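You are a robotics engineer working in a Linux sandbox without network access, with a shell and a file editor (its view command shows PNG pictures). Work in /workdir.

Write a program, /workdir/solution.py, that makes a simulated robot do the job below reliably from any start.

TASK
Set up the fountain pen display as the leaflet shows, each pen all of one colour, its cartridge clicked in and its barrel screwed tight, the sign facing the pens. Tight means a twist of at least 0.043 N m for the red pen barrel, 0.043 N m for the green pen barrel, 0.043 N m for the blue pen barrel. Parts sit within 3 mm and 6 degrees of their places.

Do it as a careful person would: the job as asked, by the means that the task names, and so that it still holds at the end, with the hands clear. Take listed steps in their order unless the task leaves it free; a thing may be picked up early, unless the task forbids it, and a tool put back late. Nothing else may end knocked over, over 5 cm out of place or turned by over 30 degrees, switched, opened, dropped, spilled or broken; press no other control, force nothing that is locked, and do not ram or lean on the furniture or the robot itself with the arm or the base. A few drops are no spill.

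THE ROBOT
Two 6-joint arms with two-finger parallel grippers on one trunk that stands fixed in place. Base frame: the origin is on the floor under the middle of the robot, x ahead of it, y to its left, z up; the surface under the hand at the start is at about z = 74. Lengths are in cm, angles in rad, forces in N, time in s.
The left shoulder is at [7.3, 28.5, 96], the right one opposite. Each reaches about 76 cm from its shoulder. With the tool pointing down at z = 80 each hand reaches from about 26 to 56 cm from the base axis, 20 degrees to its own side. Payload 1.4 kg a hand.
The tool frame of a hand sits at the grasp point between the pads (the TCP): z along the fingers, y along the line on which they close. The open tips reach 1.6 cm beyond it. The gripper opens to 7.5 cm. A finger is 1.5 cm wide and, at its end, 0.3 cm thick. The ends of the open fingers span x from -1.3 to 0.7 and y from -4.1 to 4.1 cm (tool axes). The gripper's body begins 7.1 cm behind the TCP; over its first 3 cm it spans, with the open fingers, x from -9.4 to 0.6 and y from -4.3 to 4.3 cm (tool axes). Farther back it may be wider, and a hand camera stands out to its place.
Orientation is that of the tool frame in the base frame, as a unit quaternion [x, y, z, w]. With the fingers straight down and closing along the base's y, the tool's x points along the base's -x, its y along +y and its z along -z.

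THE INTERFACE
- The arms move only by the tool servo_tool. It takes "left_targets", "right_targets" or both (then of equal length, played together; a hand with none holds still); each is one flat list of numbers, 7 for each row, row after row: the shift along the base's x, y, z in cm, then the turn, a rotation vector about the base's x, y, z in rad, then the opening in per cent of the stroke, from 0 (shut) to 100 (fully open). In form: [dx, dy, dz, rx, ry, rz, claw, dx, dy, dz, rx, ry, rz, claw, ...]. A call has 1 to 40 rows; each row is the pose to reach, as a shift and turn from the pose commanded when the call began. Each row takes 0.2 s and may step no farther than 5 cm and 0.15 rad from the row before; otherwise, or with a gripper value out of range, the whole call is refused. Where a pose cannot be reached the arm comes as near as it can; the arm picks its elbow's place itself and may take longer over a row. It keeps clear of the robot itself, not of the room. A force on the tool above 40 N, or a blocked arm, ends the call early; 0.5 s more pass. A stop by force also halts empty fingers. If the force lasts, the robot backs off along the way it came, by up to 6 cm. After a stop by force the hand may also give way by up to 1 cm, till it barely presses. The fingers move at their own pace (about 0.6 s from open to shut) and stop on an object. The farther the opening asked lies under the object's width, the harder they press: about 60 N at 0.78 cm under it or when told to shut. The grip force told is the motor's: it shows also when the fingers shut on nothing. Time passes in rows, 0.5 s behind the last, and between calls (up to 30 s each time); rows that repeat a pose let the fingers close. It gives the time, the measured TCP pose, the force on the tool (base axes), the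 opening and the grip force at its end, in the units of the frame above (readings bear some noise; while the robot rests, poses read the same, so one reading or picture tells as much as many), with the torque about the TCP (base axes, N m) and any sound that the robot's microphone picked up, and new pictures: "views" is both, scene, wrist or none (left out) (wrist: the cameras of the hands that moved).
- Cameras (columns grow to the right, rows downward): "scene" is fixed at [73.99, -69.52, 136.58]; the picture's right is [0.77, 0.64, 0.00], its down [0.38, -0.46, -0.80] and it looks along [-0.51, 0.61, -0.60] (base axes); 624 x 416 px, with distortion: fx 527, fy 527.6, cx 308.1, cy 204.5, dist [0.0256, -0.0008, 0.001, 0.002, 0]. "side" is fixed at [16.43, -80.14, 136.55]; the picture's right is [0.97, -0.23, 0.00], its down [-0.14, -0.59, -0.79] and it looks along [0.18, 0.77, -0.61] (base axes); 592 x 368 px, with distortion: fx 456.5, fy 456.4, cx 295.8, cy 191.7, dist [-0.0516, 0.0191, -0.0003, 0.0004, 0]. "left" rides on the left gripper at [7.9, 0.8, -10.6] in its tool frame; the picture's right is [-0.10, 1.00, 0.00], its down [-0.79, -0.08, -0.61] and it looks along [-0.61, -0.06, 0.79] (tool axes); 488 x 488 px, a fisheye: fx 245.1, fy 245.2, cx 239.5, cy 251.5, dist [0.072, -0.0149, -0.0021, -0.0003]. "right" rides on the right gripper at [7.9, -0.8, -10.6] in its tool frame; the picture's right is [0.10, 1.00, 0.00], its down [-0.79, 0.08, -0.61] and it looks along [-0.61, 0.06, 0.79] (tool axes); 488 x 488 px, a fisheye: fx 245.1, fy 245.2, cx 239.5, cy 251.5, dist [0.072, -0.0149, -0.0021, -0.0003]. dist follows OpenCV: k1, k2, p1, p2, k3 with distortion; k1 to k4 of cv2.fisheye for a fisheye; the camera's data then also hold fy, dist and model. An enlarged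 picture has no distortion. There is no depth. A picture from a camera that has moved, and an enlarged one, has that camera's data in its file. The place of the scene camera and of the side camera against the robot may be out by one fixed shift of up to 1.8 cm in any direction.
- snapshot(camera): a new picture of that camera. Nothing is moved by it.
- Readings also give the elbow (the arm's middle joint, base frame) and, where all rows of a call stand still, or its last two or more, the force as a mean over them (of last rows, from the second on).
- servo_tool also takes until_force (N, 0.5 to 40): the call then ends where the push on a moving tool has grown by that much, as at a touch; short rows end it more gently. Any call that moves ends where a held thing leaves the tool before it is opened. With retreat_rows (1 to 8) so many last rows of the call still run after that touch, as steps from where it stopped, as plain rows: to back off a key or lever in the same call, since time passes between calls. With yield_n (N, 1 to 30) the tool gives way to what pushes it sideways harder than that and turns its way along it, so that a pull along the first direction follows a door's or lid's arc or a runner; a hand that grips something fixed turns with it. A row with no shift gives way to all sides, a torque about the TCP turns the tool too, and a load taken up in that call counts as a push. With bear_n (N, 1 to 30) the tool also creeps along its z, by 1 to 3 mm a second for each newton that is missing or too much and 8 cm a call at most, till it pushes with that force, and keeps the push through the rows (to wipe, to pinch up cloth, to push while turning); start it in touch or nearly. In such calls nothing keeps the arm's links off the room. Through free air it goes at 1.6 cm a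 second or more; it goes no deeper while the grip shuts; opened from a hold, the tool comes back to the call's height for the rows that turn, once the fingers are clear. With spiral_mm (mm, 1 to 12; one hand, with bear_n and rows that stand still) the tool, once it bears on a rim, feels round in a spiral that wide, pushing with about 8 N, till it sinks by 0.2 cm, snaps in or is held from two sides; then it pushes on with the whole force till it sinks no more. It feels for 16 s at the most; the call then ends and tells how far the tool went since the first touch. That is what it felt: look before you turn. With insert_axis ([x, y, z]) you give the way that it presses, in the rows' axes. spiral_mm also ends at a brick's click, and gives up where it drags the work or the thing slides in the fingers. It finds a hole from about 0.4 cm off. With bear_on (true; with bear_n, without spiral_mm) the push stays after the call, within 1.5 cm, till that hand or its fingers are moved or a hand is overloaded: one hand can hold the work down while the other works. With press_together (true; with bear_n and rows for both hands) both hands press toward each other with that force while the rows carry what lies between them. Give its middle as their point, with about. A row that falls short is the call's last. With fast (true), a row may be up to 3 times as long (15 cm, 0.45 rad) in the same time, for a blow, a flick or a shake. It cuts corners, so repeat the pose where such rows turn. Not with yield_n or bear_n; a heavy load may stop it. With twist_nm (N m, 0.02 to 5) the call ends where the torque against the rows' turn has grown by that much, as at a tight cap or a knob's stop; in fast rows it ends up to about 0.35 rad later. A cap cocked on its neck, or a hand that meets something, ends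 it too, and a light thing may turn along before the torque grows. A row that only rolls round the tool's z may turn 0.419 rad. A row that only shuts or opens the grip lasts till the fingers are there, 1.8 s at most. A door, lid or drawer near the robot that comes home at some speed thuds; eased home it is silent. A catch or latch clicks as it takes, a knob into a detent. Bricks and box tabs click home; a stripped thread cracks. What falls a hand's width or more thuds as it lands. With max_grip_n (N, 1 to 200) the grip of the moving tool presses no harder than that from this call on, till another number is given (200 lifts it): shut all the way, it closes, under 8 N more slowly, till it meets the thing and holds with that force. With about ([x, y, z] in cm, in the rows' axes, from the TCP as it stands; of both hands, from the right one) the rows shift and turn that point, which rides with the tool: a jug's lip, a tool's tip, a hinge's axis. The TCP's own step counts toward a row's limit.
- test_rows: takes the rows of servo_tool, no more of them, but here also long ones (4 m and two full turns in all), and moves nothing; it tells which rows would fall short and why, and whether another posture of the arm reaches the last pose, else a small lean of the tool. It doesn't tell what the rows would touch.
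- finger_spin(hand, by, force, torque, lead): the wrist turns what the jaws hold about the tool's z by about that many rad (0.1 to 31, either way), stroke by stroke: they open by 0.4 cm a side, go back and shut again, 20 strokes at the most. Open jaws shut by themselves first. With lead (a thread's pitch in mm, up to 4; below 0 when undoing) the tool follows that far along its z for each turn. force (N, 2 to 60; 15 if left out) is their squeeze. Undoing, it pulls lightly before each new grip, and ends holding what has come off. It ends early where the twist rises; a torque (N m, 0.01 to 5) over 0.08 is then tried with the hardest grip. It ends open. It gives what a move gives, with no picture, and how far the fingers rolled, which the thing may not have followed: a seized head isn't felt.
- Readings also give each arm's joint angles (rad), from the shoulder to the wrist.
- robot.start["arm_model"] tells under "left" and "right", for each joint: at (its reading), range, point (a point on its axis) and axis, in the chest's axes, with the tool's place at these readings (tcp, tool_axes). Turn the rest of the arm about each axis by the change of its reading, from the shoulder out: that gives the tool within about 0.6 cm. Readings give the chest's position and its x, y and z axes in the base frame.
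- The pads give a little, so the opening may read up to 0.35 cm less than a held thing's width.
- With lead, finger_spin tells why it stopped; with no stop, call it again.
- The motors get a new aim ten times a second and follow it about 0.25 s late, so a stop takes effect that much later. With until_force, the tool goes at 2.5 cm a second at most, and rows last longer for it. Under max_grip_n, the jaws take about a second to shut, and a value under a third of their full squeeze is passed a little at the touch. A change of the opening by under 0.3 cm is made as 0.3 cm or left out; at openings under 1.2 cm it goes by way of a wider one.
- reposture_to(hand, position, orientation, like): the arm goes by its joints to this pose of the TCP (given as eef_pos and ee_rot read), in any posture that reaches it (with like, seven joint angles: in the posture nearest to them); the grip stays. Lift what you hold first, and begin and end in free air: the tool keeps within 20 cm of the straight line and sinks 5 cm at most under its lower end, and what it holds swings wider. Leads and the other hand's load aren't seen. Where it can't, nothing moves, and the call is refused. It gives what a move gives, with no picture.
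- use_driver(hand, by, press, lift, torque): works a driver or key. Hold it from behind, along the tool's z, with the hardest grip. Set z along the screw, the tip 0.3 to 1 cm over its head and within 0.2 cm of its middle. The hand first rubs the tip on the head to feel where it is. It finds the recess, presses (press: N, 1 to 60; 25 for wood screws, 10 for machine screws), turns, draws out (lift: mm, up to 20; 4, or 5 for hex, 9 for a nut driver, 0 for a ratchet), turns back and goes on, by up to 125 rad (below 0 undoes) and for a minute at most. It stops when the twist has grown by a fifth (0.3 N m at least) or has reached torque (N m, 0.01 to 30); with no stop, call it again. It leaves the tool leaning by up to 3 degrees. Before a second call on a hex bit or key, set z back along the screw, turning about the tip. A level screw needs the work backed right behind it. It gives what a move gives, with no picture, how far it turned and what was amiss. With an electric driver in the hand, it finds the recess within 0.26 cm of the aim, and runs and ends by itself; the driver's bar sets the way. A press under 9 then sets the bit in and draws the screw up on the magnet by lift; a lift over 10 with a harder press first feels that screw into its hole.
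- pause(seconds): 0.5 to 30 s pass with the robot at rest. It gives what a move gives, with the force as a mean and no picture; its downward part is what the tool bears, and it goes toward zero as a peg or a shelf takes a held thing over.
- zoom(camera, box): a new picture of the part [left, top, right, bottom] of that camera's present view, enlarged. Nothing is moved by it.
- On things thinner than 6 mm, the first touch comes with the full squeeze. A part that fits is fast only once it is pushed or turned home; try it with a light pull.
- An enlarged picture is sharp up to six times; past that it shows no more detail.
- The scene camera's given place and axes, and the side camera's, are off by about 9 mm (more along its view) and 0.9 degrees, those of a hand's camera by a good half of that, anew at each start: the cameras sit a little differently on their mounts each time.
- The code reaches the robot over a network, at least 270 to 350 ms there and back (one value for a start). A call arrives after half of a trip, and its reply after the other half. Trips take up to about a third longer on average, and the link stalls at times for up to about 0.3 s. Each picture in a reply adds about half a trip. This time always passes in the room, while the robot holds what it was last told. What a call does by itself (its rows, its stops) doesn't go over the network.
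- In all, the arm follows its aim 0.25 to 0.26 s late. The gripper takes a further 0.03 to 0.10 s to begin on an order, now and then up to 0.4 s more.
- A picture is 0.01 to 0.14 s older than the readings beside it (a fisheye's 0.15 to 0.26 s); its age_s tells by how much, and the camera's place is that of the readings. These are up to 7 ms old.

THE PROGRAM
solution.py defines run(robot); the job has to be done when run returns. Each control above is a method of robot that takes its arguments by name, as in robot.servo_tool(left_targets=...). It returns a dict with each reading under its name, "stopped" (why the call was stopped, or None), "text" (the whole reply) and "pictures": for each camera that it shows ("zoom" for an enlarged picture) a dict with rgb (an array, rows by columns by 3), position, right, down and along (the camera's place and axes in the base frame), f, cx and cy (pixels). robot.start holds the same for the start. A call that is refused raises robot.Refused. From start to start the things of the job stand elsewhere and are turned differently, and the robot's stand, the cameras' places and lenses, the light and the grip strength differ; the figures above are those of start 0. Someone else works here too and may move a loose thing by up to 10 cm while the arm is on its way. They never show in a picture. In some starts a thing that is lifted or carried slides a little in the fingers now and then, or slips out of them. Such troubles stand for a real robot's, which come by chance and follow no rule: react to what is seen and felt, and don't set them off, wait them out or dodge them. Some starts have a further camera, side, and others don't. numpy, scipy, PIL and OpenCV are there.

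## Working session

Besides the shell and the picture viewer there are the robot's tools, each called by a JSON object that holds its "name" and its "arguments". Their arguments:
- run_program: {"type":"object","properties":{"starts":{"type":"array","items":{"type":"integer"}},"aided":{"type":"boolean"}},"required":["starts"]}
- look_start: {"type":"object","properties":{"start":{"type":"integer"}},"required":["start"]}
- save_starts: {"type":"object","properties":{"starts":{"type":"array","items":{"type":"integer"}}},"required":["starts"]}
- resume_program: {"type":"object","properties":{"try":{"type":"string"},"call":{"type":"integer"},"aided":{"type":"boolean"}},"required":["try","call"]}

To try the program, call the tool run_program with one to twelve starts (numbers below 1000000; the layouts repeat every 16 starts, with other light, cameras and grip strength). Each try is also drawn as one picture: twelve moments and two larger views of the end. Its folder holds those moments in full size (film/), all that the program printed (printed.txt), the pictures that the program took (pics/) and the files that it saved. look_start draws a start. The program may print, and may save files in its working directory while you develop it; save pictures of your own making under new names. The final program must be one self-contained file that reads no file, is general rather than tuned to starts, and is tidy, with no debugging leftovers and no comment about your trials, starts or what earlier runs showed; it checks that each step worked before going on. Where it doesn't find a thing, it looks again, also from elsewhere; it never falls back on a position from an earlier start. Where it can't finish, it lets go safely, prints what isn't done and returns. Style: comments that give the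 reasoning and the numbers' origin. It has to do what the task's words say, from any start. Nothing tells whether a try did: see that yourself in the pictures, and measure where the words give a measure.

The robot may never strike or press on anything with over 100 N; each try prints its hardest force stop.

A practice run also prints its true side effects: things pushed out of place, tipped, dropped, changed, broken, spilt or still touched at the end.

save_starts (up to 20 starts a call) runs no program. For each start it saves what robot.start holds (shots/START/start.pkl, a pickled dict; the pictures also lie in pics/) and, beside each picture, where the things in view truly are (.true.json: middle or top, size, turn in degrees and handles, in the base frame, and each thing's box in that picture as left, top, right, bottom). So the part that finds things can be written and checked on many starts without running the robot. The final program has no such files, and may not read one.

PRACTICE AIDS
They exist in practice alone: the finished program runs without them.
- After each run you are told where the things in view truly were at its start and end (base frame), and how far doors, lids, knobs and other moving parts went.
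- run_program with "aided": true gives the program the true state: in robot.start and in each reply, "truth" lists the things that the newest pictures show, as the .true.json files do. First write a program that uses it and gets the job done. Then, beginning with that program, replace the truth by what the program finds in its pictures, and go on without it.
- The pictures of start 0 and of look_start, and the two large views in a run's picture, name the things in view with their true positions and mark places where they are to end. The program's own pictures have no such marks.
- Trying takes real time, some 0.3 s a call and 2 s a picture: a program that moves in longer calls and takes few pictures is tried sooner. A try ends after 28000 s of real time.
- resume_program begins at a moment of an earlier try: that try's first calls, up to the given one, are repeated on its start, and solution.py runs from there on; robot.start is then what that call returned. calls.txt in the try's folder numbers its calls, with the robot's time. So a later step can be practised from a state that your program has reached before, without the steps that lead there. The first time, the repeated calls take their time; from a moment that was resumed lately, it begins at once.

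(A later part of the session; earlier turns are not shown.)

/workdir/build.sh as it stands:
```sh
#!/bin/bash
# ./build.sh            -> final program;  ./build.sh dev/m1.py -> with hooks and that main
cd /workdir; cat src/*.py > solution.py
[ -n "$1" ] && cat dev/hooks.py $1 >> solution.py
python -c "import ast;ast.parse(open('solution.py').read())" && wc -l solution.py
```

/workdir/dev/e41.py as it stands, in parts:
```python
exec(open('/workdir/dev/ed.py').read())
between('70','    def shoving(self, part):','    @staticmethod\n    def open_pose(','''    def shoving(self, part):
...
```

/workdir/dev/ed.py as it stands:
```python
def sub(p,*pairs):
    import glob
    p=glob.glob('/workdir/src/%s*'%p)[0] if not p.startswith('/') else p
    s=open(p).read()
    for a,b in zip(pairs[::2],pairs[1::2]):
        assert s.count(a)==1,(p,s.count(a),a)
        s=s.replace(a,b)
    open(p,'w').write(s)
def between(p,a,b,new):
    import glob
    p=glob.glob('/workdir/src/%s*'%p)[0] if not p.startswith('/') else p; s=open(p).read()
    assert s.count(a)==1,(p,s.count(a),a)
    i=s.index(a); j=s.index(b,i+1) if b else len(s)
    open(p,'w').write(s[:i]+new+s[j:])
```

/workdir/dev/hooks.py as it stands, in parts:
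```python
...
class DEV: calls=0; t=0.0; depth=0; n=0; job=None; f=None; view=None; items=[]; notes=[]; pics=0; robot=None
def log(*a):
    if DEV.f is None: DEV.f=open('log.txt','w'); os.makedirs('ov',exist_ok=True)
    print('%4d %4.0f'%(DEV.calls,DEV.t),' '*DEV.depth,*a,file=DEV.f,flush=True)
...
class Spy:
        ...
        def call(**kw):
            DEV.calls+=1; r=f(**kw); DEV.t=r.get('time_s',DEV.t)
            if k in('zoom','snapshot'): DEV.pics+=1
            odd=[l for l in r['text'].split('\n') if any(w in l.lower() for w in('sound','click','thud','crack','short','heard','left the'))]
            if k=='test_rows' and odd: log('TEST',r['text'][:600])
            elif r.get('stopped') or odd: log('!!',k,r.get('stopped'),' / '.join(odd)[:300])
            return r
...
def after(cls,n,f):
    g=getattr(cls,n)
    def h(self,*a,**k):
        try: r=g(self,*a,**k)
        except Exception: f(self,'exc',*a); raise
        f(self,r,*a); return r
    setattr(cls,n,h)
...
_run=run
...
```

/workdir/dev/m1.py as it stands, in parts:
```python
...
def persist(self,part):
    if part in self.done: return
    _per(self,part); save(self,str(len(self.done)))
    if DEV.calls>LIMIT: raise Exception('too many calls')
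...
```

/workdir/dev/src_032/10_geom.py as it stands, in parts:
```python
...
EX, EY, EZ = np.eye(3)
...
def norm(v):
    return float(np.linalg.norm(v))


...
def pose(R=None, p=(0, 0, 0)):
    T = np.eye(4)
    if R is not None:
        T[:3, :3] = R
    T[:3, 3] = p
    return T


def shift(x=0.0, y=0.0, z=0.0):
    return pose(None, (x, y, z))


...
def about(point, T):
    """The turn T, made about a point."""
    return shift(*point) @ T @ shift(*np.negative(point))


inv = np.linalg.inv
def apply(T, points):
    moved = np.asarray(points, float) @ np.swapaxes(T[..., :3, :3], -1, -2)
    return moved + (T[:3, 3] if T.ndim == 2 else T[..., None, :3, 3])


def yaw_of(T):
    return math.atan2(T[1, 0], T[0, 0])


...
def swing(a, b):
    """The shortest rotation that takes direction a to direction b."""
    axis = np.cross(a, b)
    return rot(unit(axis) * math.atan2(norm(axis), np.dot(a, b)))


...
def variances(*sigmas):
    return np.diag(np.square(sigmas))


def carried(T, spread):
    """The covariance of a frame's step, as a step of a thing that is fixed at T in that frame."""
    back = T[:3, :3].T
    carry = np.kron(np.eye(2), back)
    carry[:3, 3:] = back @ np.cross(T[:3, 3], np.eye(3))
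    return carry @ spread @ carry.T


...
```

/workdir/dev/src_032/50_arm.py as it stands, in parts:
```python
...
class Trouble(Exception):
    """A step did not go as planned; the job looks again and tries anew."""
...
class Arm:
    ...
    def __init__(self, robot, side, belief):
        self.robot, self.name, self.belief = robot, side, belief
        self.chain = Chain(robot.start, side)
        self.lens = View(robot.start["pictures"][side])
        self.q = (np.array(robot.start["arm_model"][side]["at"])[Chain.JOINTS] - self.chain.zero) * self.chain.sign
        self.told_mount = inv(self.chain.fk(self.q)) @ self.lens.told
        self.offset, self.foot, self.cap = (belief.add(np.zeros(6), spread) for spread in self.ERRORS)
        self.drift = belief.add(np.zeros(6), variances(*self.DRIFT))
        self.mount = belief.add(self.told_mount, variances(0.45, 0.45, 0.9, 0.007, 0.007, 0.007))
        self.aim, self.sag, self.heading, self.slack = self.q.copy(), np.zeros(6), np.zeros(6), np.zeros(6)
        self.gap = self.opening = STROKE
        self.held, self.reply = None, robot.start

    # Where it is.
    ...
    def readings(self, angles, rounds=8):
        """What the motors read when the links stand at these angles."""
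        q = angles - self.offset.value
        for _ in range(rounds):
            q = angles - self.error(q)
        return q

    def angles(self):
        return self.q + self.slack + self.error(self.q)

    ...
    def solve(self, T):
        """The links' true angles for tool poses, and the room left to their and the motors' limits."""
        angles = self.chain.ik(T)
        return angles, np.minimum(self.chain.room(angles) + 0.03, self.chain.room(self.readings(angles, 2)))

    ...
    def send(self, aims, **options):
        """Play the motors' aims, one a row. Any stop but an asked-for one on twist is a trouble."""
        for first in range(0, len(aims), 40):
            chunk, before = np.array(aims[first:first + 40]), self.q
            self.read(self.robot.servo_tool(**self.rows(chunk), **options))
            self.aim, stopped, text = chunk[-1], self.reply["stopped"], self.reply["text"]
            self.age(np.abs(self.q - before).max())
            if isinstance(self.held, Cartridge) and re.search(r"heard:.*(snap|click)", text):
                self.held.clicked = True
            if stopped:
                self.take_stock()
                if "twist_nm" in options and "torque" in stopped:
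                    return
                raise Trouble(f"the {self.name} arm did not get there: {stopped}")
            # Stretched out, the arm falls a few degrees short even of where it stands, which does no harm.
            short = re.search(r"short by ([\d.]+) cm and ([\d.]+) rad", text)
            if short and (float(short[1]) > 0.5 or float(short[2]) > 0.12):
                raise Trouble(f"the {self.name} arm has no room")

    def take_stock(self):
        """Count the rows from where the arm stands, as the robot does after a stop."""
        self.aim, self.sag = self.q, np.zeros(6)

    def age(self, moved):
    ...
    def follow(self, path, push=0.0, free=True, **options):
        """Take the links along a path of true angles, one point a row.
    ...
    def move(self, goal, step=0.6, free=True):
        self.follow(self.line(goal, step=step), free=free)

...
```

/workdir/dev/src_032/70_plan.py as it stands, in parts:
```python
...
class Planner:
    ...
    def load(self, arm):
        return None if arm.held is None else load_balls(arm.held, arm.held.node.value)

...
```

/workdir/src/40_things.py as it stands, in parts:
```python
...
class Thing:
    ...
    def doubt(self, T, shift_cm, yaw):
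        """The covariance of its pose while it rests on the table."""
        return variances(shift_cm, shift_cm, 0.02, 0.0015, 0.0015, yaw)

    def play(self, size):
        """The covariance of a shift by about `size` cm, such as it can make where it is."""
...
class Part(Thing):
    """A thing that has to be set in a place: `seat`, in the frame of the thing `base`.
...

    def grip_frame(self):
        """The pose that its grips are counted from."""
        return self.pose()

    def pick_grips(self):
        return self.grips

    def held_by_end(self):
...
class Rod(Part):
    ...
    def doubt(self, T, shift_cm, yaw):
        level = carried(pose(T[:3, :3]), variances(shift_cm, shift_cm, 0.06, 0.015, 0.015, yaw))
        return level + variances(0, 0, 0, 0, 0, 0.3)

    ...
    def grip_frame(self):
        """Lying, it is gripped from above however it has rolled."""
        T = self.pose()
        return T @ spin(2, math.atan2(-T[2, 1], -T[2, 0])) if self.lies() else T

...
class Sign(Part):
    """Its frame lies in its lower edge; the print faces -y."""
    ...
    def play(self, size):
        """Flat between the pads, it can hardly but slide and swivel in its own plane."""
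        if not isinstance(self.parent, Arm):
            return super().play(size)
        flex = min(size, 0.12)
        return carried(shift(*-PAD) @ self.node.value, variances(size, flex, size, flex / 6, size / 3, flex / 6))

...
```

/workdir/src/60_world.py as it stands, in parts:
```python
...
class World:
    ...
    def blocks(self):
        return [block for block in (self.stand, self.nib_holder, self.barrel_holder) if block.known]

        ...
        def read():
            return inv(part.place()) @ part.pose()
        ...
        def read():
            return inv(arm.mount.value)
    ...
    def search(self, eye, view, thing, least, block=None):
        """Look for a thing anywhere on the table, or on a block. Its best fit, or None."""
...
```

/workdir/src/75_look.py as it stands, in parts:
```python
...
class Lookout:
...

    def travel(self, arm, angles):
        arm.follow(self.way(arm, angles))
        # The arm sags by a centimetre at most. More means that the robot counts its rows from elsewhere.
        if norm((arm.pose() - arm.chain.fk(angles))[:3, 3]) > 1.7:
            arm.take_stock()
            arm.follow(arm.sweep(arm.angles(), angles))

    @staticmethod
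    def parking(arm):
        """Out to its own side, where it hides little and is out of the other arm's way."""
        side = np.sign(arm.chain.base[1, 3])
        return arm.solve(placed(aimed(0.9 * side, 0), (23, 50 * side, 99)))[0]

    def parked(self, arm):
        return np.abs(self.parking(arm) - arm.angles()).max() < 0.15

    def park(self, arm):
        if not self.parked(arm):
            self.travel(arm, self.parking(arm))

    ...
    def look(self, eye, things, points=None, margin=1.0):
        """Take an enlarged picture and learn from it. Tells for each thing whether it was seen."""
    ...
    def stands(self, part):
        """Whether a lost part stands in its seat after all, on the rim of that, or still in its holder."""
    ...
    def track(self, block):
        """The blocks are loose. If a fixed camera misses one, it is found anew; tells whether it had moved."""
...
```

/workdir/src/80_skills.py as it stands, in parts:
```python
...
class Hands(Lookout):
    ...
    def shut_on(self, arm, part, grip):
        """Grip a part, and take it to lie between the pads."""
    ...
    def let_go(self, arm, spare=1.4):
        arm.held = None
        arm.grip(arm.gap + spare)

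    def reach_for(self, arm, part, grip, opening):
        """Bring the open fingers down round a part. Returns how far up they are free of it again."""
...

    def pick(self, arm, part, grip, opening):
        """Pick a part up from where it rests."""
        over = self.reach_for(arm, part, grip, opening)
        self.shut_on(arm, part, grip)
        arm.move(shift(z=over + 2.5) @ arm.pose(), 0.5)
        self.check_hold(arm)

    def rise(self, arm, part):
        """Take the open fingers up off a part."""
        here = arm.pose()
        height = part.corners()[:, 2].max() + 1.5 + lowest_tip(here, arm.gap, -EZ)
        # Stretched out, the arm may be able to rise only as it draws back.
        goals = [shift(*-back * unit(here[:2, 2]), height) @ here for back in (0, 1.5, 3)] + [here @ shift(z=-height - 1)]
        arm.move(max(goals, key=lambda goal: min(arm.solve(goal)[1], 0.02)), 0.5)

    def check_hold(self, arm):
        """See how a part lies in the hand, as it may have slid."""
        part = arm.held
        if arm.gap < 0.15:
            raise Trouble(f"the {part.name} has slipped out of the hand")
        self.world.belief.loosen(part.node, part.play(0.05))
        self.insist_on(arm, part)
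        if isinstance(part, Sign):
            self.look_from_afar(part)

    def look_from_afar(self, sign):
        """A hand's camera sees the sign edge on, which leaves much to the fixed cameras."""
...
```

```bash
cd /workdir && grep -E "^ (37[69]|38[13589]|39[0267]|35[0-9]|36[16]|37[15]) " runs/033_start151/log.txt | grep "rows at" | sed 's/  */ /g;s/\[ /[/g' | cut -c1-130; echo; python - <<'EOF'
import glob,re,numpy as np
A=[]
for f in sorted(glob.glob('/workdir/runs/03[123]*/log.txt')):
    L=[re.sub(r'\s+',' ',l) for l in open(f).read().split('\n')]
    for i,l in enumerate(L):
        m=re.search(r'(left|right) (\d+) rows at \[(.*?)\] miss mm \[(.*?)\] q \[(.*?)\]',l)
        if m and '> rise' in L[i-1]:
            p=np.array(m[3].split(),float); r=np.hypot(p[0]-7.3,p[1]-(28.5 if m[1]=='left' else -28.5))
            A.append([r,*np.array(m[4].split(),float),*np.array(m[5].split(),float)])
A=np.array(A); np.set_printoptions(precision=0,suppress=True,linewidth=150)
for a,b in((30,45),(45,52),(52,57),(57,61),(61,70)):
    s=(A[:,0]>a)&(A[:,0]<=b); print('rise, reach',a,b,s.sum(),np.median(A[s,1:],0),'10% z',np.percentile(A[s,3],10))
EOF
sed -n 1,88p src/20_kin.py
```

```text
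 352 574 right 7 rows at [64.6 4.4 84.3] miss mm [-1.4 -0.2 -2.4] q [1 -1 10 -6 0 -2]
 356 578 right 7 rows at [64.6 4.5 83.8] miss mm [-0.8 0.4 -0.9] q [2 2 -6 10 3 -3]
 357 580 right 4 rows at [64.5 4.5 83.2] miss mm [-1. -0.6 -6.1] q [1 7 6 -7 4 3]
 361 583 right 4 rows at [64.6 4.4 83.2] miss mm [-0.6 -0.5 -1.2] q [0 -2 8 -5 3 4]
 366 590 right 2 rows at [64.2 4.4 82.1] miss mm [-1.4 -0.5 -3.1] q [1 3 2 4 2 5]
 371 598 right 11 rows at [64. 4.1 86.1] miss mm [-7.7 -3. -23.1] q [2 27 -6 43 0 1]
 375 607 right 33 rows at [22.9 -50.4 98. ] miss mm [-1.5 -3.7 -9.9] q [-17 20 19 -24 -9 -13]
 376 613 left 26 rows at [62.7 5.5 87.9] miss mm [-1.1 2.3 2.4] q [4 -9 5 7 8 9]
 379 615 left 4 rows at [64.7 5.3 89. ] miss mm [-0.6 -2.2 -1.6] q [-3 8 -11 6 4 2]
 381 618 left 8 rows at [65. 5.5 85.9] miss mm [2. -0.6 2.6] q [-2 1 -8 -2 -11 -3]
 383 621 left 5 rows at [64.9 5.5 83.7] miss mm [1.3 -0.5 2.1] q [-1 3 -12 6 -6 -3]
 385 625 left 4 rows at [64.9 5.6 83.2] miss mm [-0.6 0.4 -1.3] q [3 -2 9 -7 11 2]
 389 628 left 4 rows at [64.8 5.6 83.2] miss mm [0.2 0.3 -0.7] q [2 2 -2 0 6 4]
 390 630 left 4 rows at [65. 5.5 83.3] miss mm [1.3 -0.7 1.2] q [2 1 -4 -2 9 0]
 392 634 left 7 rows at [64.7 5.6 85.4] miss mm [-2.2 1.1 -14.2] q [2 19 9 -8 7 3]
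 396 642 left 29 rows at [23.2 49.9 99.1] miss mm [2.2 -1.1 0.5] q [-3 -16 13 -16 8 -3]
 397 646 right 17 rows at [49.3 -27.2 84.6] miss mm [0.8 5.5 3.5] q [-6 -52 58 -72 -51 -22]

rise, reach 30 45 149 [-2. -1. -5.  0.  8.  7. -5.  1.  0.] 10% z -7.22
rise, reach 45 52 109 [-1. -0. -7.  0. 11.  6. -4.  0.  0.] 10% z -9.719999999999999
rise, reach 52 57 179 [-1. -0. -8.  0. 13.  5. -4.  0.  0.] 10% z -11.42
rise, reach 57 61 55 [ -1.   0. -10.   0.  15.   3.  -6.   0.   0.] 10% z -13.16
rise, reach 61 70 31 [ -1.  -1. -12.   0.  16.  13. -13.   0.   1.] 10% z -14.2


# ----------------------------------------------------------------------------------------------
# Kinematics. Joint angles are (yaw, shoulder, elbow, pitch, side, roll), the same way round for
# both arms. Every function takes one set of angles or poses, or a stack of them.
# ----------------------------------------------------------------------------------------------


class Chain:
    """One arm's links, measured off the robot's own arm model."""

    JOINTS = [0, 1, 3, 4, 5, 6]  # the model's third joint is a dummy
    AXES = [2, 1, 1, 1, 0, 2]

    def __init__(self, start, side):
        model = start["arm_model"][side]
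        at, ends, point, axis = (np.array(model[k], float)[self.JOINTS] for k in ("at", "range", "point", "axis"))
        self.sign = np.array([axis[0, 2], 1, 1, 1, axis[0, 2], axis[0, 2]])
        self.zero = np.array([0, 0, 0, 0, math.pi / 2, 0])
        self.low, self.high = np.sort((ends.T - self.zero) * self.sign, axis=0)
        q = (at - self.zero) * self.sign
        ahead = np.array([math.cos(q[0]), math.sin(q[0]), 0])
        wrist = point[4] + axis[4] * np.dot(point[5] - point[4], axis[4])
        fore = point[3] - point[2]
        self.base = pose(Rotation.from_matrix(np.array(start["chest axes"]).T).as_matrix(),
                         start["chest position"]) @ shift(*point[0, :2], point[1, 2])
        self.bend = math.atan2(fore @ ahead, fore[2]) - q[1] - q[2]
        self.out, self.upper, self.fore = (point[1] - point[0]) @ ahead, norm(point[2] - point[1]), norm(fore)
        self.neck = norm(wrist - point[3])
        self.tool = np.array(model["tool_axes"]) @ (np.array(model["tcp"]) - wrist)
        self.links = [np.eye(4), shift(x=self.out), shift(z=self.upper),
                      shift(self.fore * math.sin(self.bend), 0, self.fore * math.cos(self.bend)),
                      shift(z=self.neck), np.eye(4)]

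    def frames(self, q):
        """The pose of each joint, and last that of the tool."""
        q, T, out = np.asarray(q, float), self.base, []
        for k, (link, axis) in enumerate(zip(self.links, self.AXES)):
            T = T @ link @ spin(axis, q[..., k])
            out.append(T)
        return out + [T @ shift(*self.tool)]

    def fk(self, q):
        return self.frames(q)[-1]

    def ik(self, T):
        """The angles (elbow up) for tool poses. Out of reach, the elbow is given as straight."""
        T = inv(self.base) @ T
        wrist = T[..., :3, 3] - T[..., :3, :3] @ self.tool
        yaw = np.arctan2(wrist[..., 1], wrist[..., 0])
        M = spin(2, -yaw) @ T
        side = -np.arcsin(np.clip(M[..., 1, 2], -1, 1))
        pitch = np.arctan2(M[..., 0, 2], M[..., 2, 2]) % (2 * math.pi)
        roll = np.arctan2(M[..., 1, 0], M[..., 1, 1])
        r = np.hypot(wrist[..., 0], wrist[..., 1]) - self.out - self.neck * np.sin(pitch)
        z = wrist[..., 2] - self.neck * np.cos(pitch)
        cosine = (r * r + z * z - self.upper ** 2 - self.fore ** 2) / (2 * self.upper * self.fore)
        fold = np.arccos(np.clip(cosine, -1, 1))
        shoulder = np.arctan2(r, z) - np.arctan2(self.fore * np.sin(fold), self.upper + self.fore * np.cos(fold))
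        elbow = fold - self.bend
        return np.stack([yaw, shoulder, elbow, pitch - shoulder - elbow, side, roll], -1)

    def room(self, q):
        """The least distance from a limit, in rad. A straight elbow is one too: near it the arm
        has no control along its length."""
        return np.minimum(np.minimum(q - self.low, self.high - q).min(axis=-1), 0.5 * (q[..., 2] + self.bend) - 0.12)

    def carry(self, q, step):
        """The change of the angles that moves the hand as a small step of the arm's foot would."""
        yaw, shoulder, elbow, wrist, side, _ = np.moveaxis(q, -1, 0)
        (up_r, up_z), (fore_r, fore_z), (neck_r, neck_z), (across, ahead) = (
            (np.sin(a), np.cos(a)) for a in (shoulder, shoulder + elbow + self.bend, shoulder + elbow + wrist, yaw))
        r = self.out + self.upper * up_r + self.fore * fore_r + self.neck * neck_r
        z = self.upper * up_z + self.fore * fore_z + self.neck * neck_z
        (out, aside), (tip, nod) = ((x * ahead + y * across, y * ahead - x * across) for x, y in (step[:2], step[3:5]))
        slew = (aside - tip * z) / np.maximum(r, 5)
        roll = (tip * neck_r - slew * neck_z) / np.maximum(np.cos(side), 0.2)
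        pitch = nod + roll * np.sin(side)
        dr, dz = out + nod * z - self.neck * neck_z * pitch, step[2] - nod * r + self.neck * neck_r * pitch
        lever = np.maximum(np.sin(elbow + self.bend), 0.05)
        upper, fore = (dr * fore_r + dz * fore_z) / (self.upper * lever), -(dr * up_r + dz * up_z) / (self.fore * lever)
        return np.stack([slew + step[5], upper, fore - upper, pitch - fore, tip * neck_z + slew * neck_r, roll], -1)

    def jacobian(self, q, point):
        """Motion of a point that rides on the tool (cm), and the tool's turn, for each joint."""
        frames = self.frames(q)
        axes = np.array([T[:3, axis] for T, axis in zip(frames, self.AXES)])
        return np.vstack([np.cross(axes, point - np.array([T[:3, 3] for T in frames[:6]])).T, axes.T])
```

```bash
cd /workdir && cat > /tmp/e.py <<'EOF'
exec(open('/workdir/dev/ed.py').read())
sub('50','''        self.held, self.reply = None, robot.start
''','''        self.held, self.reply, self.adrift = None, robot.start, False
''',
'''            # Stretched out, the arm falls a few degrees short even of where it stands, which does no harm.
            short = re.search(r"short by ([\\d.]+) cm and ([\\d.]+) rad", text)
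            if short and (float(short[1]) > 0.5 or float(short[2]) > 0.12):
                raise Trouble(f"the {self.name} arm has no room")

    def take_stock(self):
        """Count the rows from where the arm stands, as the robot does after a stop."""
        self.aim, self.sag = self.q, np.zeros(6)
''','''            # A row that falls short is the call's last. Stretched out, the arm falls a few degrees
            # short even of where it stands, which does no harm.
            short = re.search(r"\\(row (\\d+):.*short by ([\\d.]+) cm and ([\\d.]+) rad", text)
            if short and (np.abs(chunk[int(short[1]) - 1] - self.aim).max() > 0.02
                          or float(short[2]) > 0.5 or float(short[3]) > 0.12):
                self.take_stock()
                raise Trouble(f"the {self.name} arm has no room")

    def take_stock(self):
        """After a stop the robot counts its rows from about where the arm stands."""
        self.aim, self.sag, self.adrift = self.q, np.zeros(6), True

    def anchor(self, angles):
        """Make that count exact again, by naming the pose of a posture that the arm has just reached."""
        aim = self.readings(angles)
        T = self.chain.fk(aim)
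        try:
            self.read(self.robot.reposture_to(hand=self.name, position=T[:3, 3].tolist(),
                                              orientation=Rotation.from_matrix(T[:3, :3]).as_quat().tolist(),
                                              like=list(self.reply[self.name + "_joint angles"])))
        except self.robot.Refused:
            return
        self.aim, self.sag, self.adrift = aim, np.zeros(6), False
        if self.reply["stopped"]:
            self.take_stock()
''')
between('75','    def travel(self, arm, angles):','    @staticmethod\n    def parking','''    def travel(self, arm, angles):
        arm.follow(self.way(arm, angles))
        # Far from its limits, the arm is sure to keep its posture when it is sent to a pose.
        if arm.adrift and arm.solve(arm.chain.fk(angles))[1] > 0.15:
            arm.anchor(angles)
        # The arm is so soft that what holds it up seldom stops the call. By itself it lags 2 cm at most.
        if norm((arm.pose() - arm.chain.fk(angles))[:3, 3]) > 4:
            raise Trouble(f"something is in the way of the {arm.name} arm")

''')
sub('40','''    def pick_grips(self):
        """Out of easy reach it is pinched askew''','''    def grip_frame(self):
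        """It is gripped upright, in the middle of its slot's play. Pinched at a lean, it can jam there."""
        T = self.pose()
        return about(apply(T, 0.5 * EZ), pose(swing(T[:3, 2], EZ))) @ T

    def pick_grips(self):
        """Out of easy reach it is pinched askew''')
between('80','    def pick(self, arm, part, grip, opening):','    def rise(self','''    def pick(self, arm, part, grip, opening):
        """Pick a part up from where it rests."""
        over = self.reach_for(arm, part, grip, opening)
        holder, inside, low, sag = part.parent, part.node.value, arm.pose(), arm.sag.copy()
        self.shut_on(arm, part, grip)
        arm.move(shift(z=over + 2.5) @ arm.pose(), 0.5)
        self.check_hold(arm)
        if holder in self.world.blocks() and self.hangs_on(holder, part, inside):
            arm.sag = sag
            arm.move(low, 0.4, free=False)
            self.let_go(arm)
            self.world.put(part, holder, inside, holder.play(0.05))
            raise Trouble(f"the {part.name} has jammed in the {holder.name}")

    def hangs_on(self, holder, part, inside):
        """Whether a holder has come up with the part that stood in it at `inside`. If it is missed
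        in its place, it may as well have been turned a little."""
        world, arm, rest = self.world, part.parent, holder.pose()
        if self.look(arm, [holder])[0] is not False:
            return False
        world.put(holder, None, part.pose() @ inv(inside), carried(inv(inside), variances(0.1, 0.1, 0.2, 0.08, 0.08, 0.04)))
        hangs = self.look(arm, [holder])[0]
        world.put(holder, None, rest, holder.doubt(rest, 1, 0.1))
        return bool(hangs)

''')
EOF
python /tmp/e.py; cat dev/m2.py; for r in 031_start118 032_start118 032_start134 032_start135 033_start150 033_start151 033_start157; do echo $r; grep "= nib holder" runs/$r/log.txt | sed -n '1p;$p' | cut -c1-90; done; grep -n "def swing" -A8 src/10_geom.py
```

```text
_init,_sur,_per=Job.__init__,Job.survey,Job.persist
def __init__(self,robot): _init(self,robot); DEV.job=self
def survey(self): _sur(self); report(self); save(self,'0')
def persist(self,part):
    if part in self.done: return
    _per(self,part); save(self,str(len(self.done)))
    if DEV.calls>LIMIT: raise Exception('too many calls')
Job.__init__,Job.survey,Job.persist=__init__,survey,persist
LIMIT=700
def main(robot): _run(robot)
_st=Job.stages
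Job.stages=lambda self:_st(self)[:1]
031_start118
  41   76    = nib holder [62.12 20.26 77.79] yaw -72.3 lean 0.0 None
 948 1898    = nib holder [61.81 20.52 77.8 ] yaw -72.5 lean 0.1 None
032_start118
  41   77    = nib holder [61.74 19.73 77.79] yaw -72.4 lean 0.0 None
 981 1947    = nib holder [65.61 21.39 77.8 ] yaw -71.3 lean 0.1 None
032_start134
  42   86    = nib holder [61.53 20.6  77.79] yaw -72.4 lean 0.0 None
1055 2189    = nib holder [65.17 21.76 77.79] yaw -72.5 lean 0.1 None
032_start135
  44   75    = nib holder [61.49 23.63 77.8 ] yaw -82.5 lean 0.1 None
 886 1786    = nib holder [62.22 23.98 77.8 ] yaw -82.5 lean 0.1 None
033_start150
  43   77    = nib holder [61.04 20.07 77.8 ] yaw -72.5 lean 0.0 None
 778 1602    = nib holder [64.61 21.06 77.8 ] yaw -72.4 lean 0.1 None
033_start151
  41   70    = nib holder [62.39 22.9  77.81] yaw -83.1 lean 0.0 None
1106 1999    = nib holder [61.98 22.96 77.79] yaw -82.9 lean 0.0 None
033_start157
  53  112    = nib holder [42.17 21.32 77.8 ] yaw -68.5 lean 0.0 None
 845 1731    = nib holder [42.06 21.01 77.8 ] yaw -69.1 lean 0.1 None
92:def swing(a, b):
93-    """The shortest rotation that takes direction a to direction b."""
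94-    axis = np.cross(a, b)
95-    return rot(unit(axis) * math.atan2(norm(axis), np.dot(a, b)))
96-
97-
98-def nudge(T, step):
99-    """T shifted by step[:3] and turned by step[3:], both along its own axes."""
100-    return T @ pose(rot(step[3:]), step[:3])
```

```bash
cd /workdir && cat dev/m3.py | head -20; python - <<'EOF'
s=open('/workdir/dev/m1.py').read()
s=s.replace("def main(robot): _run(robot)","""def main(robot):
    _run(robot); finish(DEV.job)
def finish(job):
    for b in job.world.blocks(): job.track(b)
    T=job.world.nib_holder.pose(); print('nib holder at',T[:2,3].round(1),'%.0f'%(yaw_of(T)/DEG))
after(Arm,'anchor',lambda s,r,a: log('ANCHOR',s.name,s.adrift,(10*(s.pose()-s.chain.fk(a))[:3,3]).round(1),np.round(1e3*(s.angles()-a)).astype(int)))
after(Hands,'hangs_on',lambda s,r,*a: r and log('HANGS'))""")
open('/workdir/dev/m1.py','w').write(s)
open('/workdir/dev/m4.py','w').write(s+'''
def main(robot):
    job=DEV.job=load('/workdir/runs/033_start156/cp_9.pkl',robot)
    for a in job.world.arms: a.adrift=False
    new=Sign.grip_frame; Sign.grip_frame=Part.grip_frame
    rec=Job.recover
    def recover(self,*a): Sign.grip_frame=new; return rec(self,*a)
    Job.recover=recover
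    job.persist(job.world.sign); job.persist(job.world.bottle)
    for a in job.world.arms: job.park(a)
    finish(job)
''')
EOF
./build.sh && python dev/names.py | grep -v "unused local"; ./build.sh dev/m4.py; sed -n '683,688p' runs/033_start156/calls.txt | cut -c1-100
```

```text
def main(robot):
    job=DEV.job=load('/workdir/runs/017_start0/cp_fetched.pkl',robot); w=job.world; L,R=w.arms; c=w.cartridges['red']; out=[]
    def shot(arm,th,T=None):
        v=w.picture(arm,th.corners(),0.6); w.see_fingers(arm,v); v._blurred={}
        out.append((th.name,inv(arm.camera())@th.pose(),v))
    def low(arm,th,dist,n,el=(5,30)):
        p=th.middle(); h,t,sl=grid(np.arange(-180,180,10)*DEG,np.arange(30,101,10)*DEG,(-0.4,-0.2,0,0.2))
        Rm=aimed(h,t); Rm=np.vstack([Rm,Rm@spin(2,1.57),Rm@spin(2,-1.57)]); sl=np.tile(sl,3); ray=unit(np.c_[sl,0*sl,0*sl+1])
        Ts=placed(Rm,p-np.einsum('nij,nj->ni',Rm[:,:3,:3],arm.mount.value[:3,3]+dist*ray)); q,room=arm.solve(Ts)
        si=np.einsum('nij,nj->ni',Rm[:,:3,:3],ray); e=-np.arcsin(si@th.pose()[:3,2])/DEG
        ok=np.flatnonzero((room>0.05)&(e>el[0])&(e<el[1])); ok=ok[job.planner.clearance(arm,q[ok],arm.gap,job.planner.obstacles(),job.planner.load(arm))>1.8]
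        ok=[k for k in ok[np.argsort(np.abs(e[ok]))] if not Boxes([b for o in w.known([th]) for b in o.placed_boxes()]).hide(p[None],p-dist*si[k],0.3)[0]]; done=[]
        for k in ok:
            if all(si[k]@d<0.85 for d in done) and len(done)<n:
                job.travel(arm,q[k]); done.append(si[k]); shot(arm,th); log('el',e[k])
    job.travel(R,R.solve(placed(aimed(1.0,40*DEG),(38,-2,96)))[0])
    low(L,c,17,2,(-12,12)); low(L,c,17,1,(-60,-30))
    job.park(L)
    low(R,w.barrels['green'],19,2,(5,40)); job.park(R)
    low(L,w.bottle,18,3,(5,45)); low(L,w.sign,24,1,(5,45))
2981 solution.py
unused def run
unused top run
attrs never read set()
longest line 130 over 120: 27
3151 solution.py
683 1435.5 s zoom
684 1436.2 s zoom
685 1436.9 s zoom
686 1442.3 s servo_tool
687 1449.5 s servo_tool
688 1449.9 s zoom
```

{"name": "resume_program", "arguments": {"try": "033_start156", "call": 685}}

```text
start 156: the program ran to its end; ended at 1709 s after 170 calls; force stops 0; side effects: none; picture: runs/036_start156/film.png
truly, at the start (base frame, cm): wooden pen stand middle [47.3, -7.5, 76.0], turned -83.0 degrees; red nib unit middle [64.7, -4.9, 74.7], turned -121.0 degrees; green nib unit middle [52.9, 17.9, 74.7], turned -3.0 degrees; blue nib unit middle [51.8, 35.3, 74.7], turned 30.0 degrees; header sign middle [48.0, 16.4, 80.6], turned -106.0 degrees; square ink bottle middle [59.0, -13.8, 76.8], turned -165.0 degrees; red ink cartridge middle [56.3, -40.8, 76.9], turned -79.0 degrees; red pen barrel middle [61.2, -34.6, 80.2], turned -79.0 degrees; green ink cartridge middle [54.3, -30.6, 76.9], turned -79.0 degrees; green pen barrel middle [60.2, -29.5, 80.2], turned -79.0 degrees; blue ink cartridge middle [55.3, -35.7, 76.9], turned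 -79.0 degrees; blue pen barrel middle [62.2, -39.7, 80.2], turned -79.0 degrees; nib holder middle [44.4, 17.4, 75.9], turned -106.0 degrees; barrel holder middle [58.3, -35.1, 75.8], turned -79.0 degrees
truly, at the end (base frame, cm): wooden pen stand middle [47.3, -7.5, 76.0], turned -83.0 degrees; red nib unit middle [44.1, 1.3, 77.8], turned 33.0 degrees; green nib unit middle [44.8, -4.4, 77.8], turned 152.0 degrees; blue nib unit middle [45.6, -10.2, 77.8], turned 93.0 degrees; header sign middle [50.4, -3.7, 80.5], turned -83.0 degrees; square ink bottle middle [47.2, -16.4, 79.6], turned -83.0 degrees; red pen barrel middle [44.1, 1.3, 84.0], turned -57.0 degrees; green ink cartridge middle [44.8, -4.4, 81.7], turned -58.0 degrees; green pen barrel middle [44.8, -4.4, 84.0], turned -43.0 degrees; blue ink cartridge middle [45.6, -10.2, 81.7], turned -73.0 degrees; blue pen barrel middle [45.6, -10.2, 84.0], turned -28.0 degrees; nib holder middle [41.7, 18.2, 75.9], turned -105.0 degrees; barrel holder middle [58.2, -35.1, 75.8], turned -79.0 degrees
Trouble: row 21 steps farther than a row can; nothing moved.
Trouble: the left arm has no room.
Trouble: the right arm has no room.
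nib holder at [41.4 18.4] -105
calls 934 pics 103 t 1707 cpu 15
```

```bash
cd /workdir && dev/F 036_start156 1 400 | grep -v "sees\|> track\|> close_in" | cut -c1-150 | head -110; head -5 runs/036_start156/calls.txt; grep -c . runs/036_start156/calls.txt
```

```text
 764 0 > persist sign
 764 0 > install sign
 764 0 > fetch sign
 764 0 > set_in left sign
 765 0 TROUBLE row 21 steps farther than a row can; nothing moved
 765 0 > recover sign 1
 765 0 > free_hands sign
 765 0 > back_off left
 770 1439 left MISSES sign 0.20/189
 770 1439 > look_from_afar sign
 771 1439 scene MISSES sign 0.13/163
 772 1439 side MISSES sign 0.20/110
 772 1439 > install sign
 772 1439 > fetch sign
 772 1439 > set_in left sign
 773 1448 !! servo_tool None left hand out of reach, approached as far as the arm can: row 25 (row 25: the arm would meet the other arm; sho
 773 1448 STOCK left
 773 1448 TROUBLE the left arm has no room
 773 1448 > recover sign 2
 773 1448 > free_hands sign
 773 1448 > back_off left
 775 1451 left grip (1.2,) -> gap 1.18 force 0.1
 776 1451 TEST left hand would fall short: row 1, 2, 3, 4, 5, 6, 7, 8, 9 (row 1: the arm would meet the other arm; short by 0.3 cm and 0.0 r
 776 1451 PATH [-3.02 -1.54 0.03 -1.54 -1.54 -2.06] [2.58 2.06 3.05 1.54 1.54 2.06] [-0.5 0.81 1.04 0.93 0.34 0.56] [-0.5 0.81 0.95 1.02 0.3
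 778 1455 left 10 rows at [48 3.5 90.7] miss mm [-1.5 -8.1 -26.3]
 781 1455 > stands sign
 781 1455 > go_and_see right [50.06 -3.6 80.55]
 782 1462 left 23 rows at [21.5 47.5 99.1] miss mm [-15.1 -25.2 1.1]
 783 1463 ANCHOR left False [1.2 -1.8 0.2] [-3 -13 12 -10 10 10]
 784 1465 !! servo_tool None right hand out of reach, approached as far as the arm can: row 6 (row 6: the arm can't take that pose from this
 784 1465 STOCK right
 784 1465 TROUBLE the right arm has no room
 784 1465 > recover sign 3
 784 1465 > free_hands sign
 784 1465 > back_off right
 788 1466 > calibrate left
 788 1466 > go_and_see left [46.92 -7.43 76]
 789 1473 right 23 rows at [22.8 -50 98.7] miss mm [-2 0.5 -3.3]
 790 1474 ANCHOR right False [-0.7 2.2 -2.8] [4 1 12 -3 1 1]
 791 1480 left 26 rows at [42.6 -6 94] miss mm [-1.4 2.6 2]
 792 1480 > recognise left <sol.View object at 0x7fdca5b29310> stand
 793 1480 > go_and_see left [41.39 18.28 75.91]
 794 1486 left 12 rows at [42.1 17.1 95.5] miss mm [1.1 -2.4 -4.6]
 795 1486 > recognise left <sol.View object at 0x7fdca887f8b0> nib holder
 796 1486 > go_and_see left [41.4 18.29 75.91]
 797 1494 left 30 rows at [41.1 20.2 94] miss mm [1.3 0.6 1.5]
 798 1494 > recognise left <sol.View object at 0x7fdca5b45770> nib holder
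 799 1494 > go_and_see left [46.92 -7.44 76]
 800 1498 left 9 rows at [45.9 19.2 93.8] miss mm [0.4 1.1 0.5]
 801 1498 > recognise left <sol.View object at 0x7fdca5b46170> stand
 802 1498 left MISSES nib holder 0.76/17
 802 1498 left MISSES barrel holder 0.41/38
 802 1498 > calibrate right
 802 1498 > go_and_see right [46.9 -7.35 76]
 803 1506 left 17 rows at [23 50.1 99] miss mm [0.4 0.8 -0.2]
 804 1511 right 18 rows at [39.9 -11.2 95.6] miss mm [-2.7 -3.1 -0.8]
 805 1511 > recognise right <sol.View object at 0x7fdca5b46170> stand
 806 1511 > go_and_see right [57.88 -35.07 75]
 807 1516 right 11 rows at [55.2 -31.2 94.5] miss mm [1.3 0.1 1]
 808 1516 > recognise right <sol.View object at 0x7fdca5b45a90> barrel holder
 809 1516 > go_and_see right [57.88 -35.05 75]
 810 1519 right 2 rows at [54.2 -30.1 95.3] miss mm [0.4 0.7 -5.3]
 811 1519 > recognise right <sol.View object at 0x7fdca5b465d0> barrel holder
 812 1519 > go_and_see right [46.95 -7.39 76]
 813 1528 right 24 rows at [47 -20 93.5] miss mm [3.3 -0.8 4.7]
 814 1528 > recognise right <sol.View object at 0x7fdca5b46170> stand
 815 1528 right MISSES nib holder 0.70/19
 815 1528 > go_and_see right [50.06 -3.55 80.55]
 816 1531 right 8 rows at [49.6 -1.8 92.6] miss mm [-2.1 -1.6 0.6]
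 817 1531 > recognise right <sol.View object at 0x7fdca5b46170> stand
 818 1531 right MISSES sign 0.35/122
 819 1531 scene MISSES sign 0.09/95
 820 1531 side MISSES sign 0.37/138
 820 1531 > stands sign
 820 1531 > go_and_see right [50.07 -3.58 80.55]
 821 1535 right 2 rows at [49.6 -1.7 92.5] miss mm [-1.2 -0.1 -0.3]
 822 1535 > recognise right <sol.View object at 0x7fdca5b465d0> stand
 822 1535 right MISSES stand 0.55/21
 822 1535 search right stand none
 823 1535 right MISSES stand 0.29/22
 823 1535 right MISSES sign 0.35/120
 824 1535 scene MISSES sign 0.06/94
 825 1535 side MISSES sign 0.37/138
 825 1535 > go_and_see right [50.07 -3.59 81.75]
 826 1539 right 2 rows at [49.9 -1.6 93.6] miss mm [1.2 1.3 -0.6]
 827 1539 > recognise right <sol.View object at 0x7fdca5b45a90> stand
 828 1539 right MISSES sign 0.42/119
 829 1539 scene MISSES sign 0.07/108
 830 1539 side MISSES sign 0.29/147
 830 1539 > go_and_see left [44.99 17.36 80.55]
 831 1549 right 24 rows at [23.5 -50.2 98.9] miss mm [4.6 -2.1 -0.7]
 832 1553 left 17 rows at [42 16.8 92] miss mm [-4.3 0.7 -0.2]
 833 1553 > recognise left <sol.View object at 0x7fdca5b465d0> nib holder
 834 1553 > install sign
 834 1553 > fetch sign
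 834 1553 > pick right sign grip(tilt 30 w 0.40 span 0.40 c 1.0) 1.90
 834 1553 > reach_for right sign grip(tilt 30 w 0.40 span 0.40 c 1.0) 1.90
 835 1559 left 16 rows at [23.3 50.2 99] miss mm [3.2 1.7 -0.5]
 836 1566 right 29 rows at [43.2 11.3 90.1] miss mm [-1.1 -3.7 2]
 838 1569 right 8 rows at [43.2 11.7 86.3] miss mm [-0.6 -0.1 -0.6]
 840 1571 right 5 rows at [43.3 11.9 84] miss mm [0.3 2 2.5]
 840 1571 > shut_on right sign grip(tilt 30 w 0.40 span 0.40 c 1.0)
 841 1573 right grip (0, 50) -> gap 0.31 force 53.8
 842 1576 right 11 rows at [43.1 11.7 87.6] miss mm [-2.3 -2.6 -14.5]
 843 1576 > look_from_afar sign
 845 1576 > hangs_on nib holder sign arr
 846 1576 > set_in right sign
 847 1584 right 21 rows at [50.9 -9.2 87.6] miss mm [1.7 -0.5 -1]
 848 1584 > look_from_afar sign
 853 1584 > slide_in right sign
1 2.9 s servo_tool
2 5.8 s servo_tool
3 6.1 s snapshot
4 6.7 s zoom
5 7.4 s zoom
854
```

```bash
cd /workdir && grep CHECKPOINT runs/033_start156/log.txt | tr -s ' ' | tr '\n' ';'; sed -i "s#cp_9.pkl#cp_8.pkl#; s#Sign.grip_frame=Part.grip_frame#Sign.grip_frame=lambda s: s.pose()@spin(0,-4*DEG)#" dev/m4.py; sed -i "s#_per(self,part); save(self,str(len(self.done)))#_per(self,part); part in self.done and save(self,str(len(self.done)))#" dev/m1.py dev/m4.py; ./build.sh dev/m4.py
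```

```text
 44 74 CHECKPOINT 0 44; 107 192 CHECKPOINT 1 107; 173 308 CHECKPOINT 2 173; 257 470 CHECKPOINT 3 257; 297 527 CHECKPOINT 4 297; 361 612 CHECKPOINT 5 361; 403 667 CHECKPOINT 6 403; 500 927 CHECKPOINT 7 500; 598 1197 CHECKPOINT 8 598; 685 1435 CHECKPOINT 9 685; 719 1484 CHECKPOINT 9 719; 734 1497 CHECKPOINT 9 734; 749 1510 CHECKPOINT 9 749; 764 1522 CHECKPOINT 9 764;3151 solution.py
```

{"name": "resume_program", "arguments": {"try": "033_start156", "call": 598}}

```text
start 156: the program ran to its end; ended at 1391 s after 129 calls; force stops 0; side effects: none; picture: runs/037_start156/film.png
truly, at the start (base frame, cm): wooden pen stand middle [47.3, -7.5, 76.0], turned -83.0 degrees; red nib unit middle [64.7, -4.9, 74.7], turned -121.0 degrees; green nib unit middle [52.9, 17.9, 74.7], turned -3.0 degrees; blue nib unit middle [51.8, 35.3, 74.7], turned 30.0 degrees; header sign middle [48.0, 16.4, 80.6], turned -106.0 degrees; square ink bottle middle [59.0, -13.8, 76.8], turned -165.0 degrees; red ink cartridge middle [56.3, -40.8, 76.9], turned -79.0 degrees; red pen barrel middle [61.2, -34.6, 80.2], turned -79.0 degrees; green ink cartridge middle [54.3, -30.6, 76.9], turned -79.0 degrees; green pen barrel middle [60.2, -29.5, 80.2], turned -79.0 degrees; blue ink cartridge middle [55.3, -35.7, 76.9], turned -79.0 degrees; blue pen barrel middle [62.2, -39.7, 80.2], turned -79.0 degrees; nib holder middle [44.4, 17.4, 75.9], turned -106.0 degrees; barrel holder middle [58.3, -35.1, 75.8], turned -79.0 degrees
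truly, at the end (base frame, cm): wooden pen stand middle [47.3, -7.5, 76.0], turned -83.0 degrees; red nib unit middle [44.1, 1.4, 77.8], turned 33.0 degrees; green nib unit middle [44.8, -4.4, 77.8], turned 152.0 degrees; blue nib unit middle [45.6, -10.1, 77.8], turned 97.0 degrees; header sign middle [50.4, -3.7, 80.5], turned -83.0 degrees; square ink bottle middle [47.1, -16.4, 79.6], turned -173.0 degrees; red pen barrel middle [44.1, 1.4, 84.0], turned -57.0 degrees; green ink cartridge middle [44.8, -4.4, 81.7], turned -58.0 degrees; green pen barrel middle [44.8, -4.4, 84.0], turned -43.0 degrees; blue ink cartridge middle [45.6, -10.1, 81.7], turned -68.0 degrees; blue pen barrel middle [62.2, -39.7, 80.2], turned -79.0 degrees; nib holder middle [42.5, 18.5, 75.9], turned -105.0 degrees; barrel holder middle [58.3, -35.1, 75.8], turned -79.0 degrees
Trouble: the sign has jammed in the nib holder.
nib holder at [42.2 18.7] -105
calls 727 pics 77 t 1390 cpu 11
```

```bash
cd /workdir && dev/F 037_start156 1 110 | grep -v "sees \(sign\|stand\)\|> track\|> close_in" | cut -c1-130 | head -70
```

```text
 598 0 > persist sign
 598 0 > install sign
 598 0 > fetch sign
 598 0 > pick left sign grip(tilt 30 w 0.40 span 0.40 c 0.2) 1.90
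 598 0 > reach_for left sign grip(tilt 30 w 0.40 span 0.40 c 0.2) 1.90
 599 1205 left 28 rows at [46.1 17.8 90.3] miss mm [3.9 0.7 3.1]
 600 1205 left sees barrel holder 1.00/153 d [-0.3 -0.8 0.2] r [-0 0.1 0]
 601 1208 left 8 rows at [45.8 17.8 86.8] miss mm [-0.1 0.9 3.1]
 602 1208 left sees barrel holder 1.00/67 d [0.1 -0.1 -0] r [-0 0 0]
 603 1211 left 7 rows at [45.8 17.6 86.7] miss mm [-0.1 -1 1.7]
 605 1214 left 6 rows at [45.7 17.8 83.5] miss mm [-1.4 1.5 -1.9]
 605 1214 > shut_on left sign grip(tilt 30 w 0.40 span 0.40 c 0.2)
 606 1216 left grip (0, 50) -> gap 0.31 force 54.0
 607 1219 left 11 rows at [46.2 17.9 86.8] miss mm [4.6 0.6 -21.5]
 608 1219 left MISSES nib holder 0.09/245
 608 1219 left sees barrel holder 1.00/156 d [0.2 -0 -0.3] r [-0 -0 0.1]
 608 1219 > look_from_afar sign
 609 1219 scene MISSES nib holder 0.09/163
 610 1219 side MISSES nib holder 0.25/142
 610 1219 > hangs_on nib holder sign arr
 611 1219 left MISSES stand 0.71/36
 611 1219 left MISSES nib holder 0.10/250
 612 1219 HANGS
 613 1225 left 9 rows at [46.3 18.1 83.6] miss mm [6.7 2.2 0.9]
 613 1225 > let_go left
 614 1226 left grip (1.71,) -> gap 1.71 force 0.1
 614 1226 TROUBLE the sign has jammed in the nib holder
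 614 1226 > recover sign 1
 614 1226 > free_hands sign
 614 1226 > back_off left
 617 1231 left 11 rows at [45.7 18 87.8] miss mm [-0.6 -0.3 -4.3]
 620 1231 > go_and_see left [45.77 17.77 80.54]
 621 1234 left 5 rows at [44.8 20.3 92.2] miss mm [0.3 1.2 2.2]
 622 1234 > recognise left <sol.View object at 0x7fdbc622cd10> nib holder
 623 1234 > install sign
 623 1234 > fetch sign
 623 1234 > pick right sign grip(tilt 30 w 0.40 span 0.40 c 1.0) 1.90
 623 1234 > reach_for right sign grip(tilt 30 w 0.40 span 0.40 c 1.0) 1.90
 624 1243 left 16 rows at [23.2 50.1 99.1] miss mm [2.3 0.7 0.9]
 625 1249 right 29 rows at [43.9 11.8 90.5] miss mm [-0.3 1 3.3]
 626 1249 right sees nib holder 1.00/214 d [-0.1 -0.5 0.2] r [0.1 -0.1 -0]
 627 1252 right 8 rows at [43.8 11.5 86.7] miss mm [-1.2 -0.9 -0.9]
 629 1255 right 6 rows at [43.9 11.6 84.1] miss mm [0 1 4]
 629 1255 > shut_on right sign grip(tilt 30 w 0.40 span 0.40 c 1.0)
 630 1257 right grip (0, 50) -> gap 0.31 force 54.3
 631 1260 right 12 rows at [43.8 11.6 88.9] miss mm [-1.1 -0.2 -6.6]
 632 1260 right sees nib holder 1.00/140 d [-0.1 0 0.8] r [0 0.1 0]
 632 1260 > look_from_afar sign
 634 1260 > hangs_on nib holder sign arr
 635 1260 > set_in right sign
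 636 1266 right 13 rows at [50.9 -9.6 87.5] miss mm [-0.3 -0.4 -3]
 637 1266 right MISSES stand 0.79/83
 637 1266 > look_from_afar sign
 642 1266 side sees nib holder 1.00/16 d [-0 -0 -0] r [0 -0 -0]
 642 1266 > slide_in right sign
```

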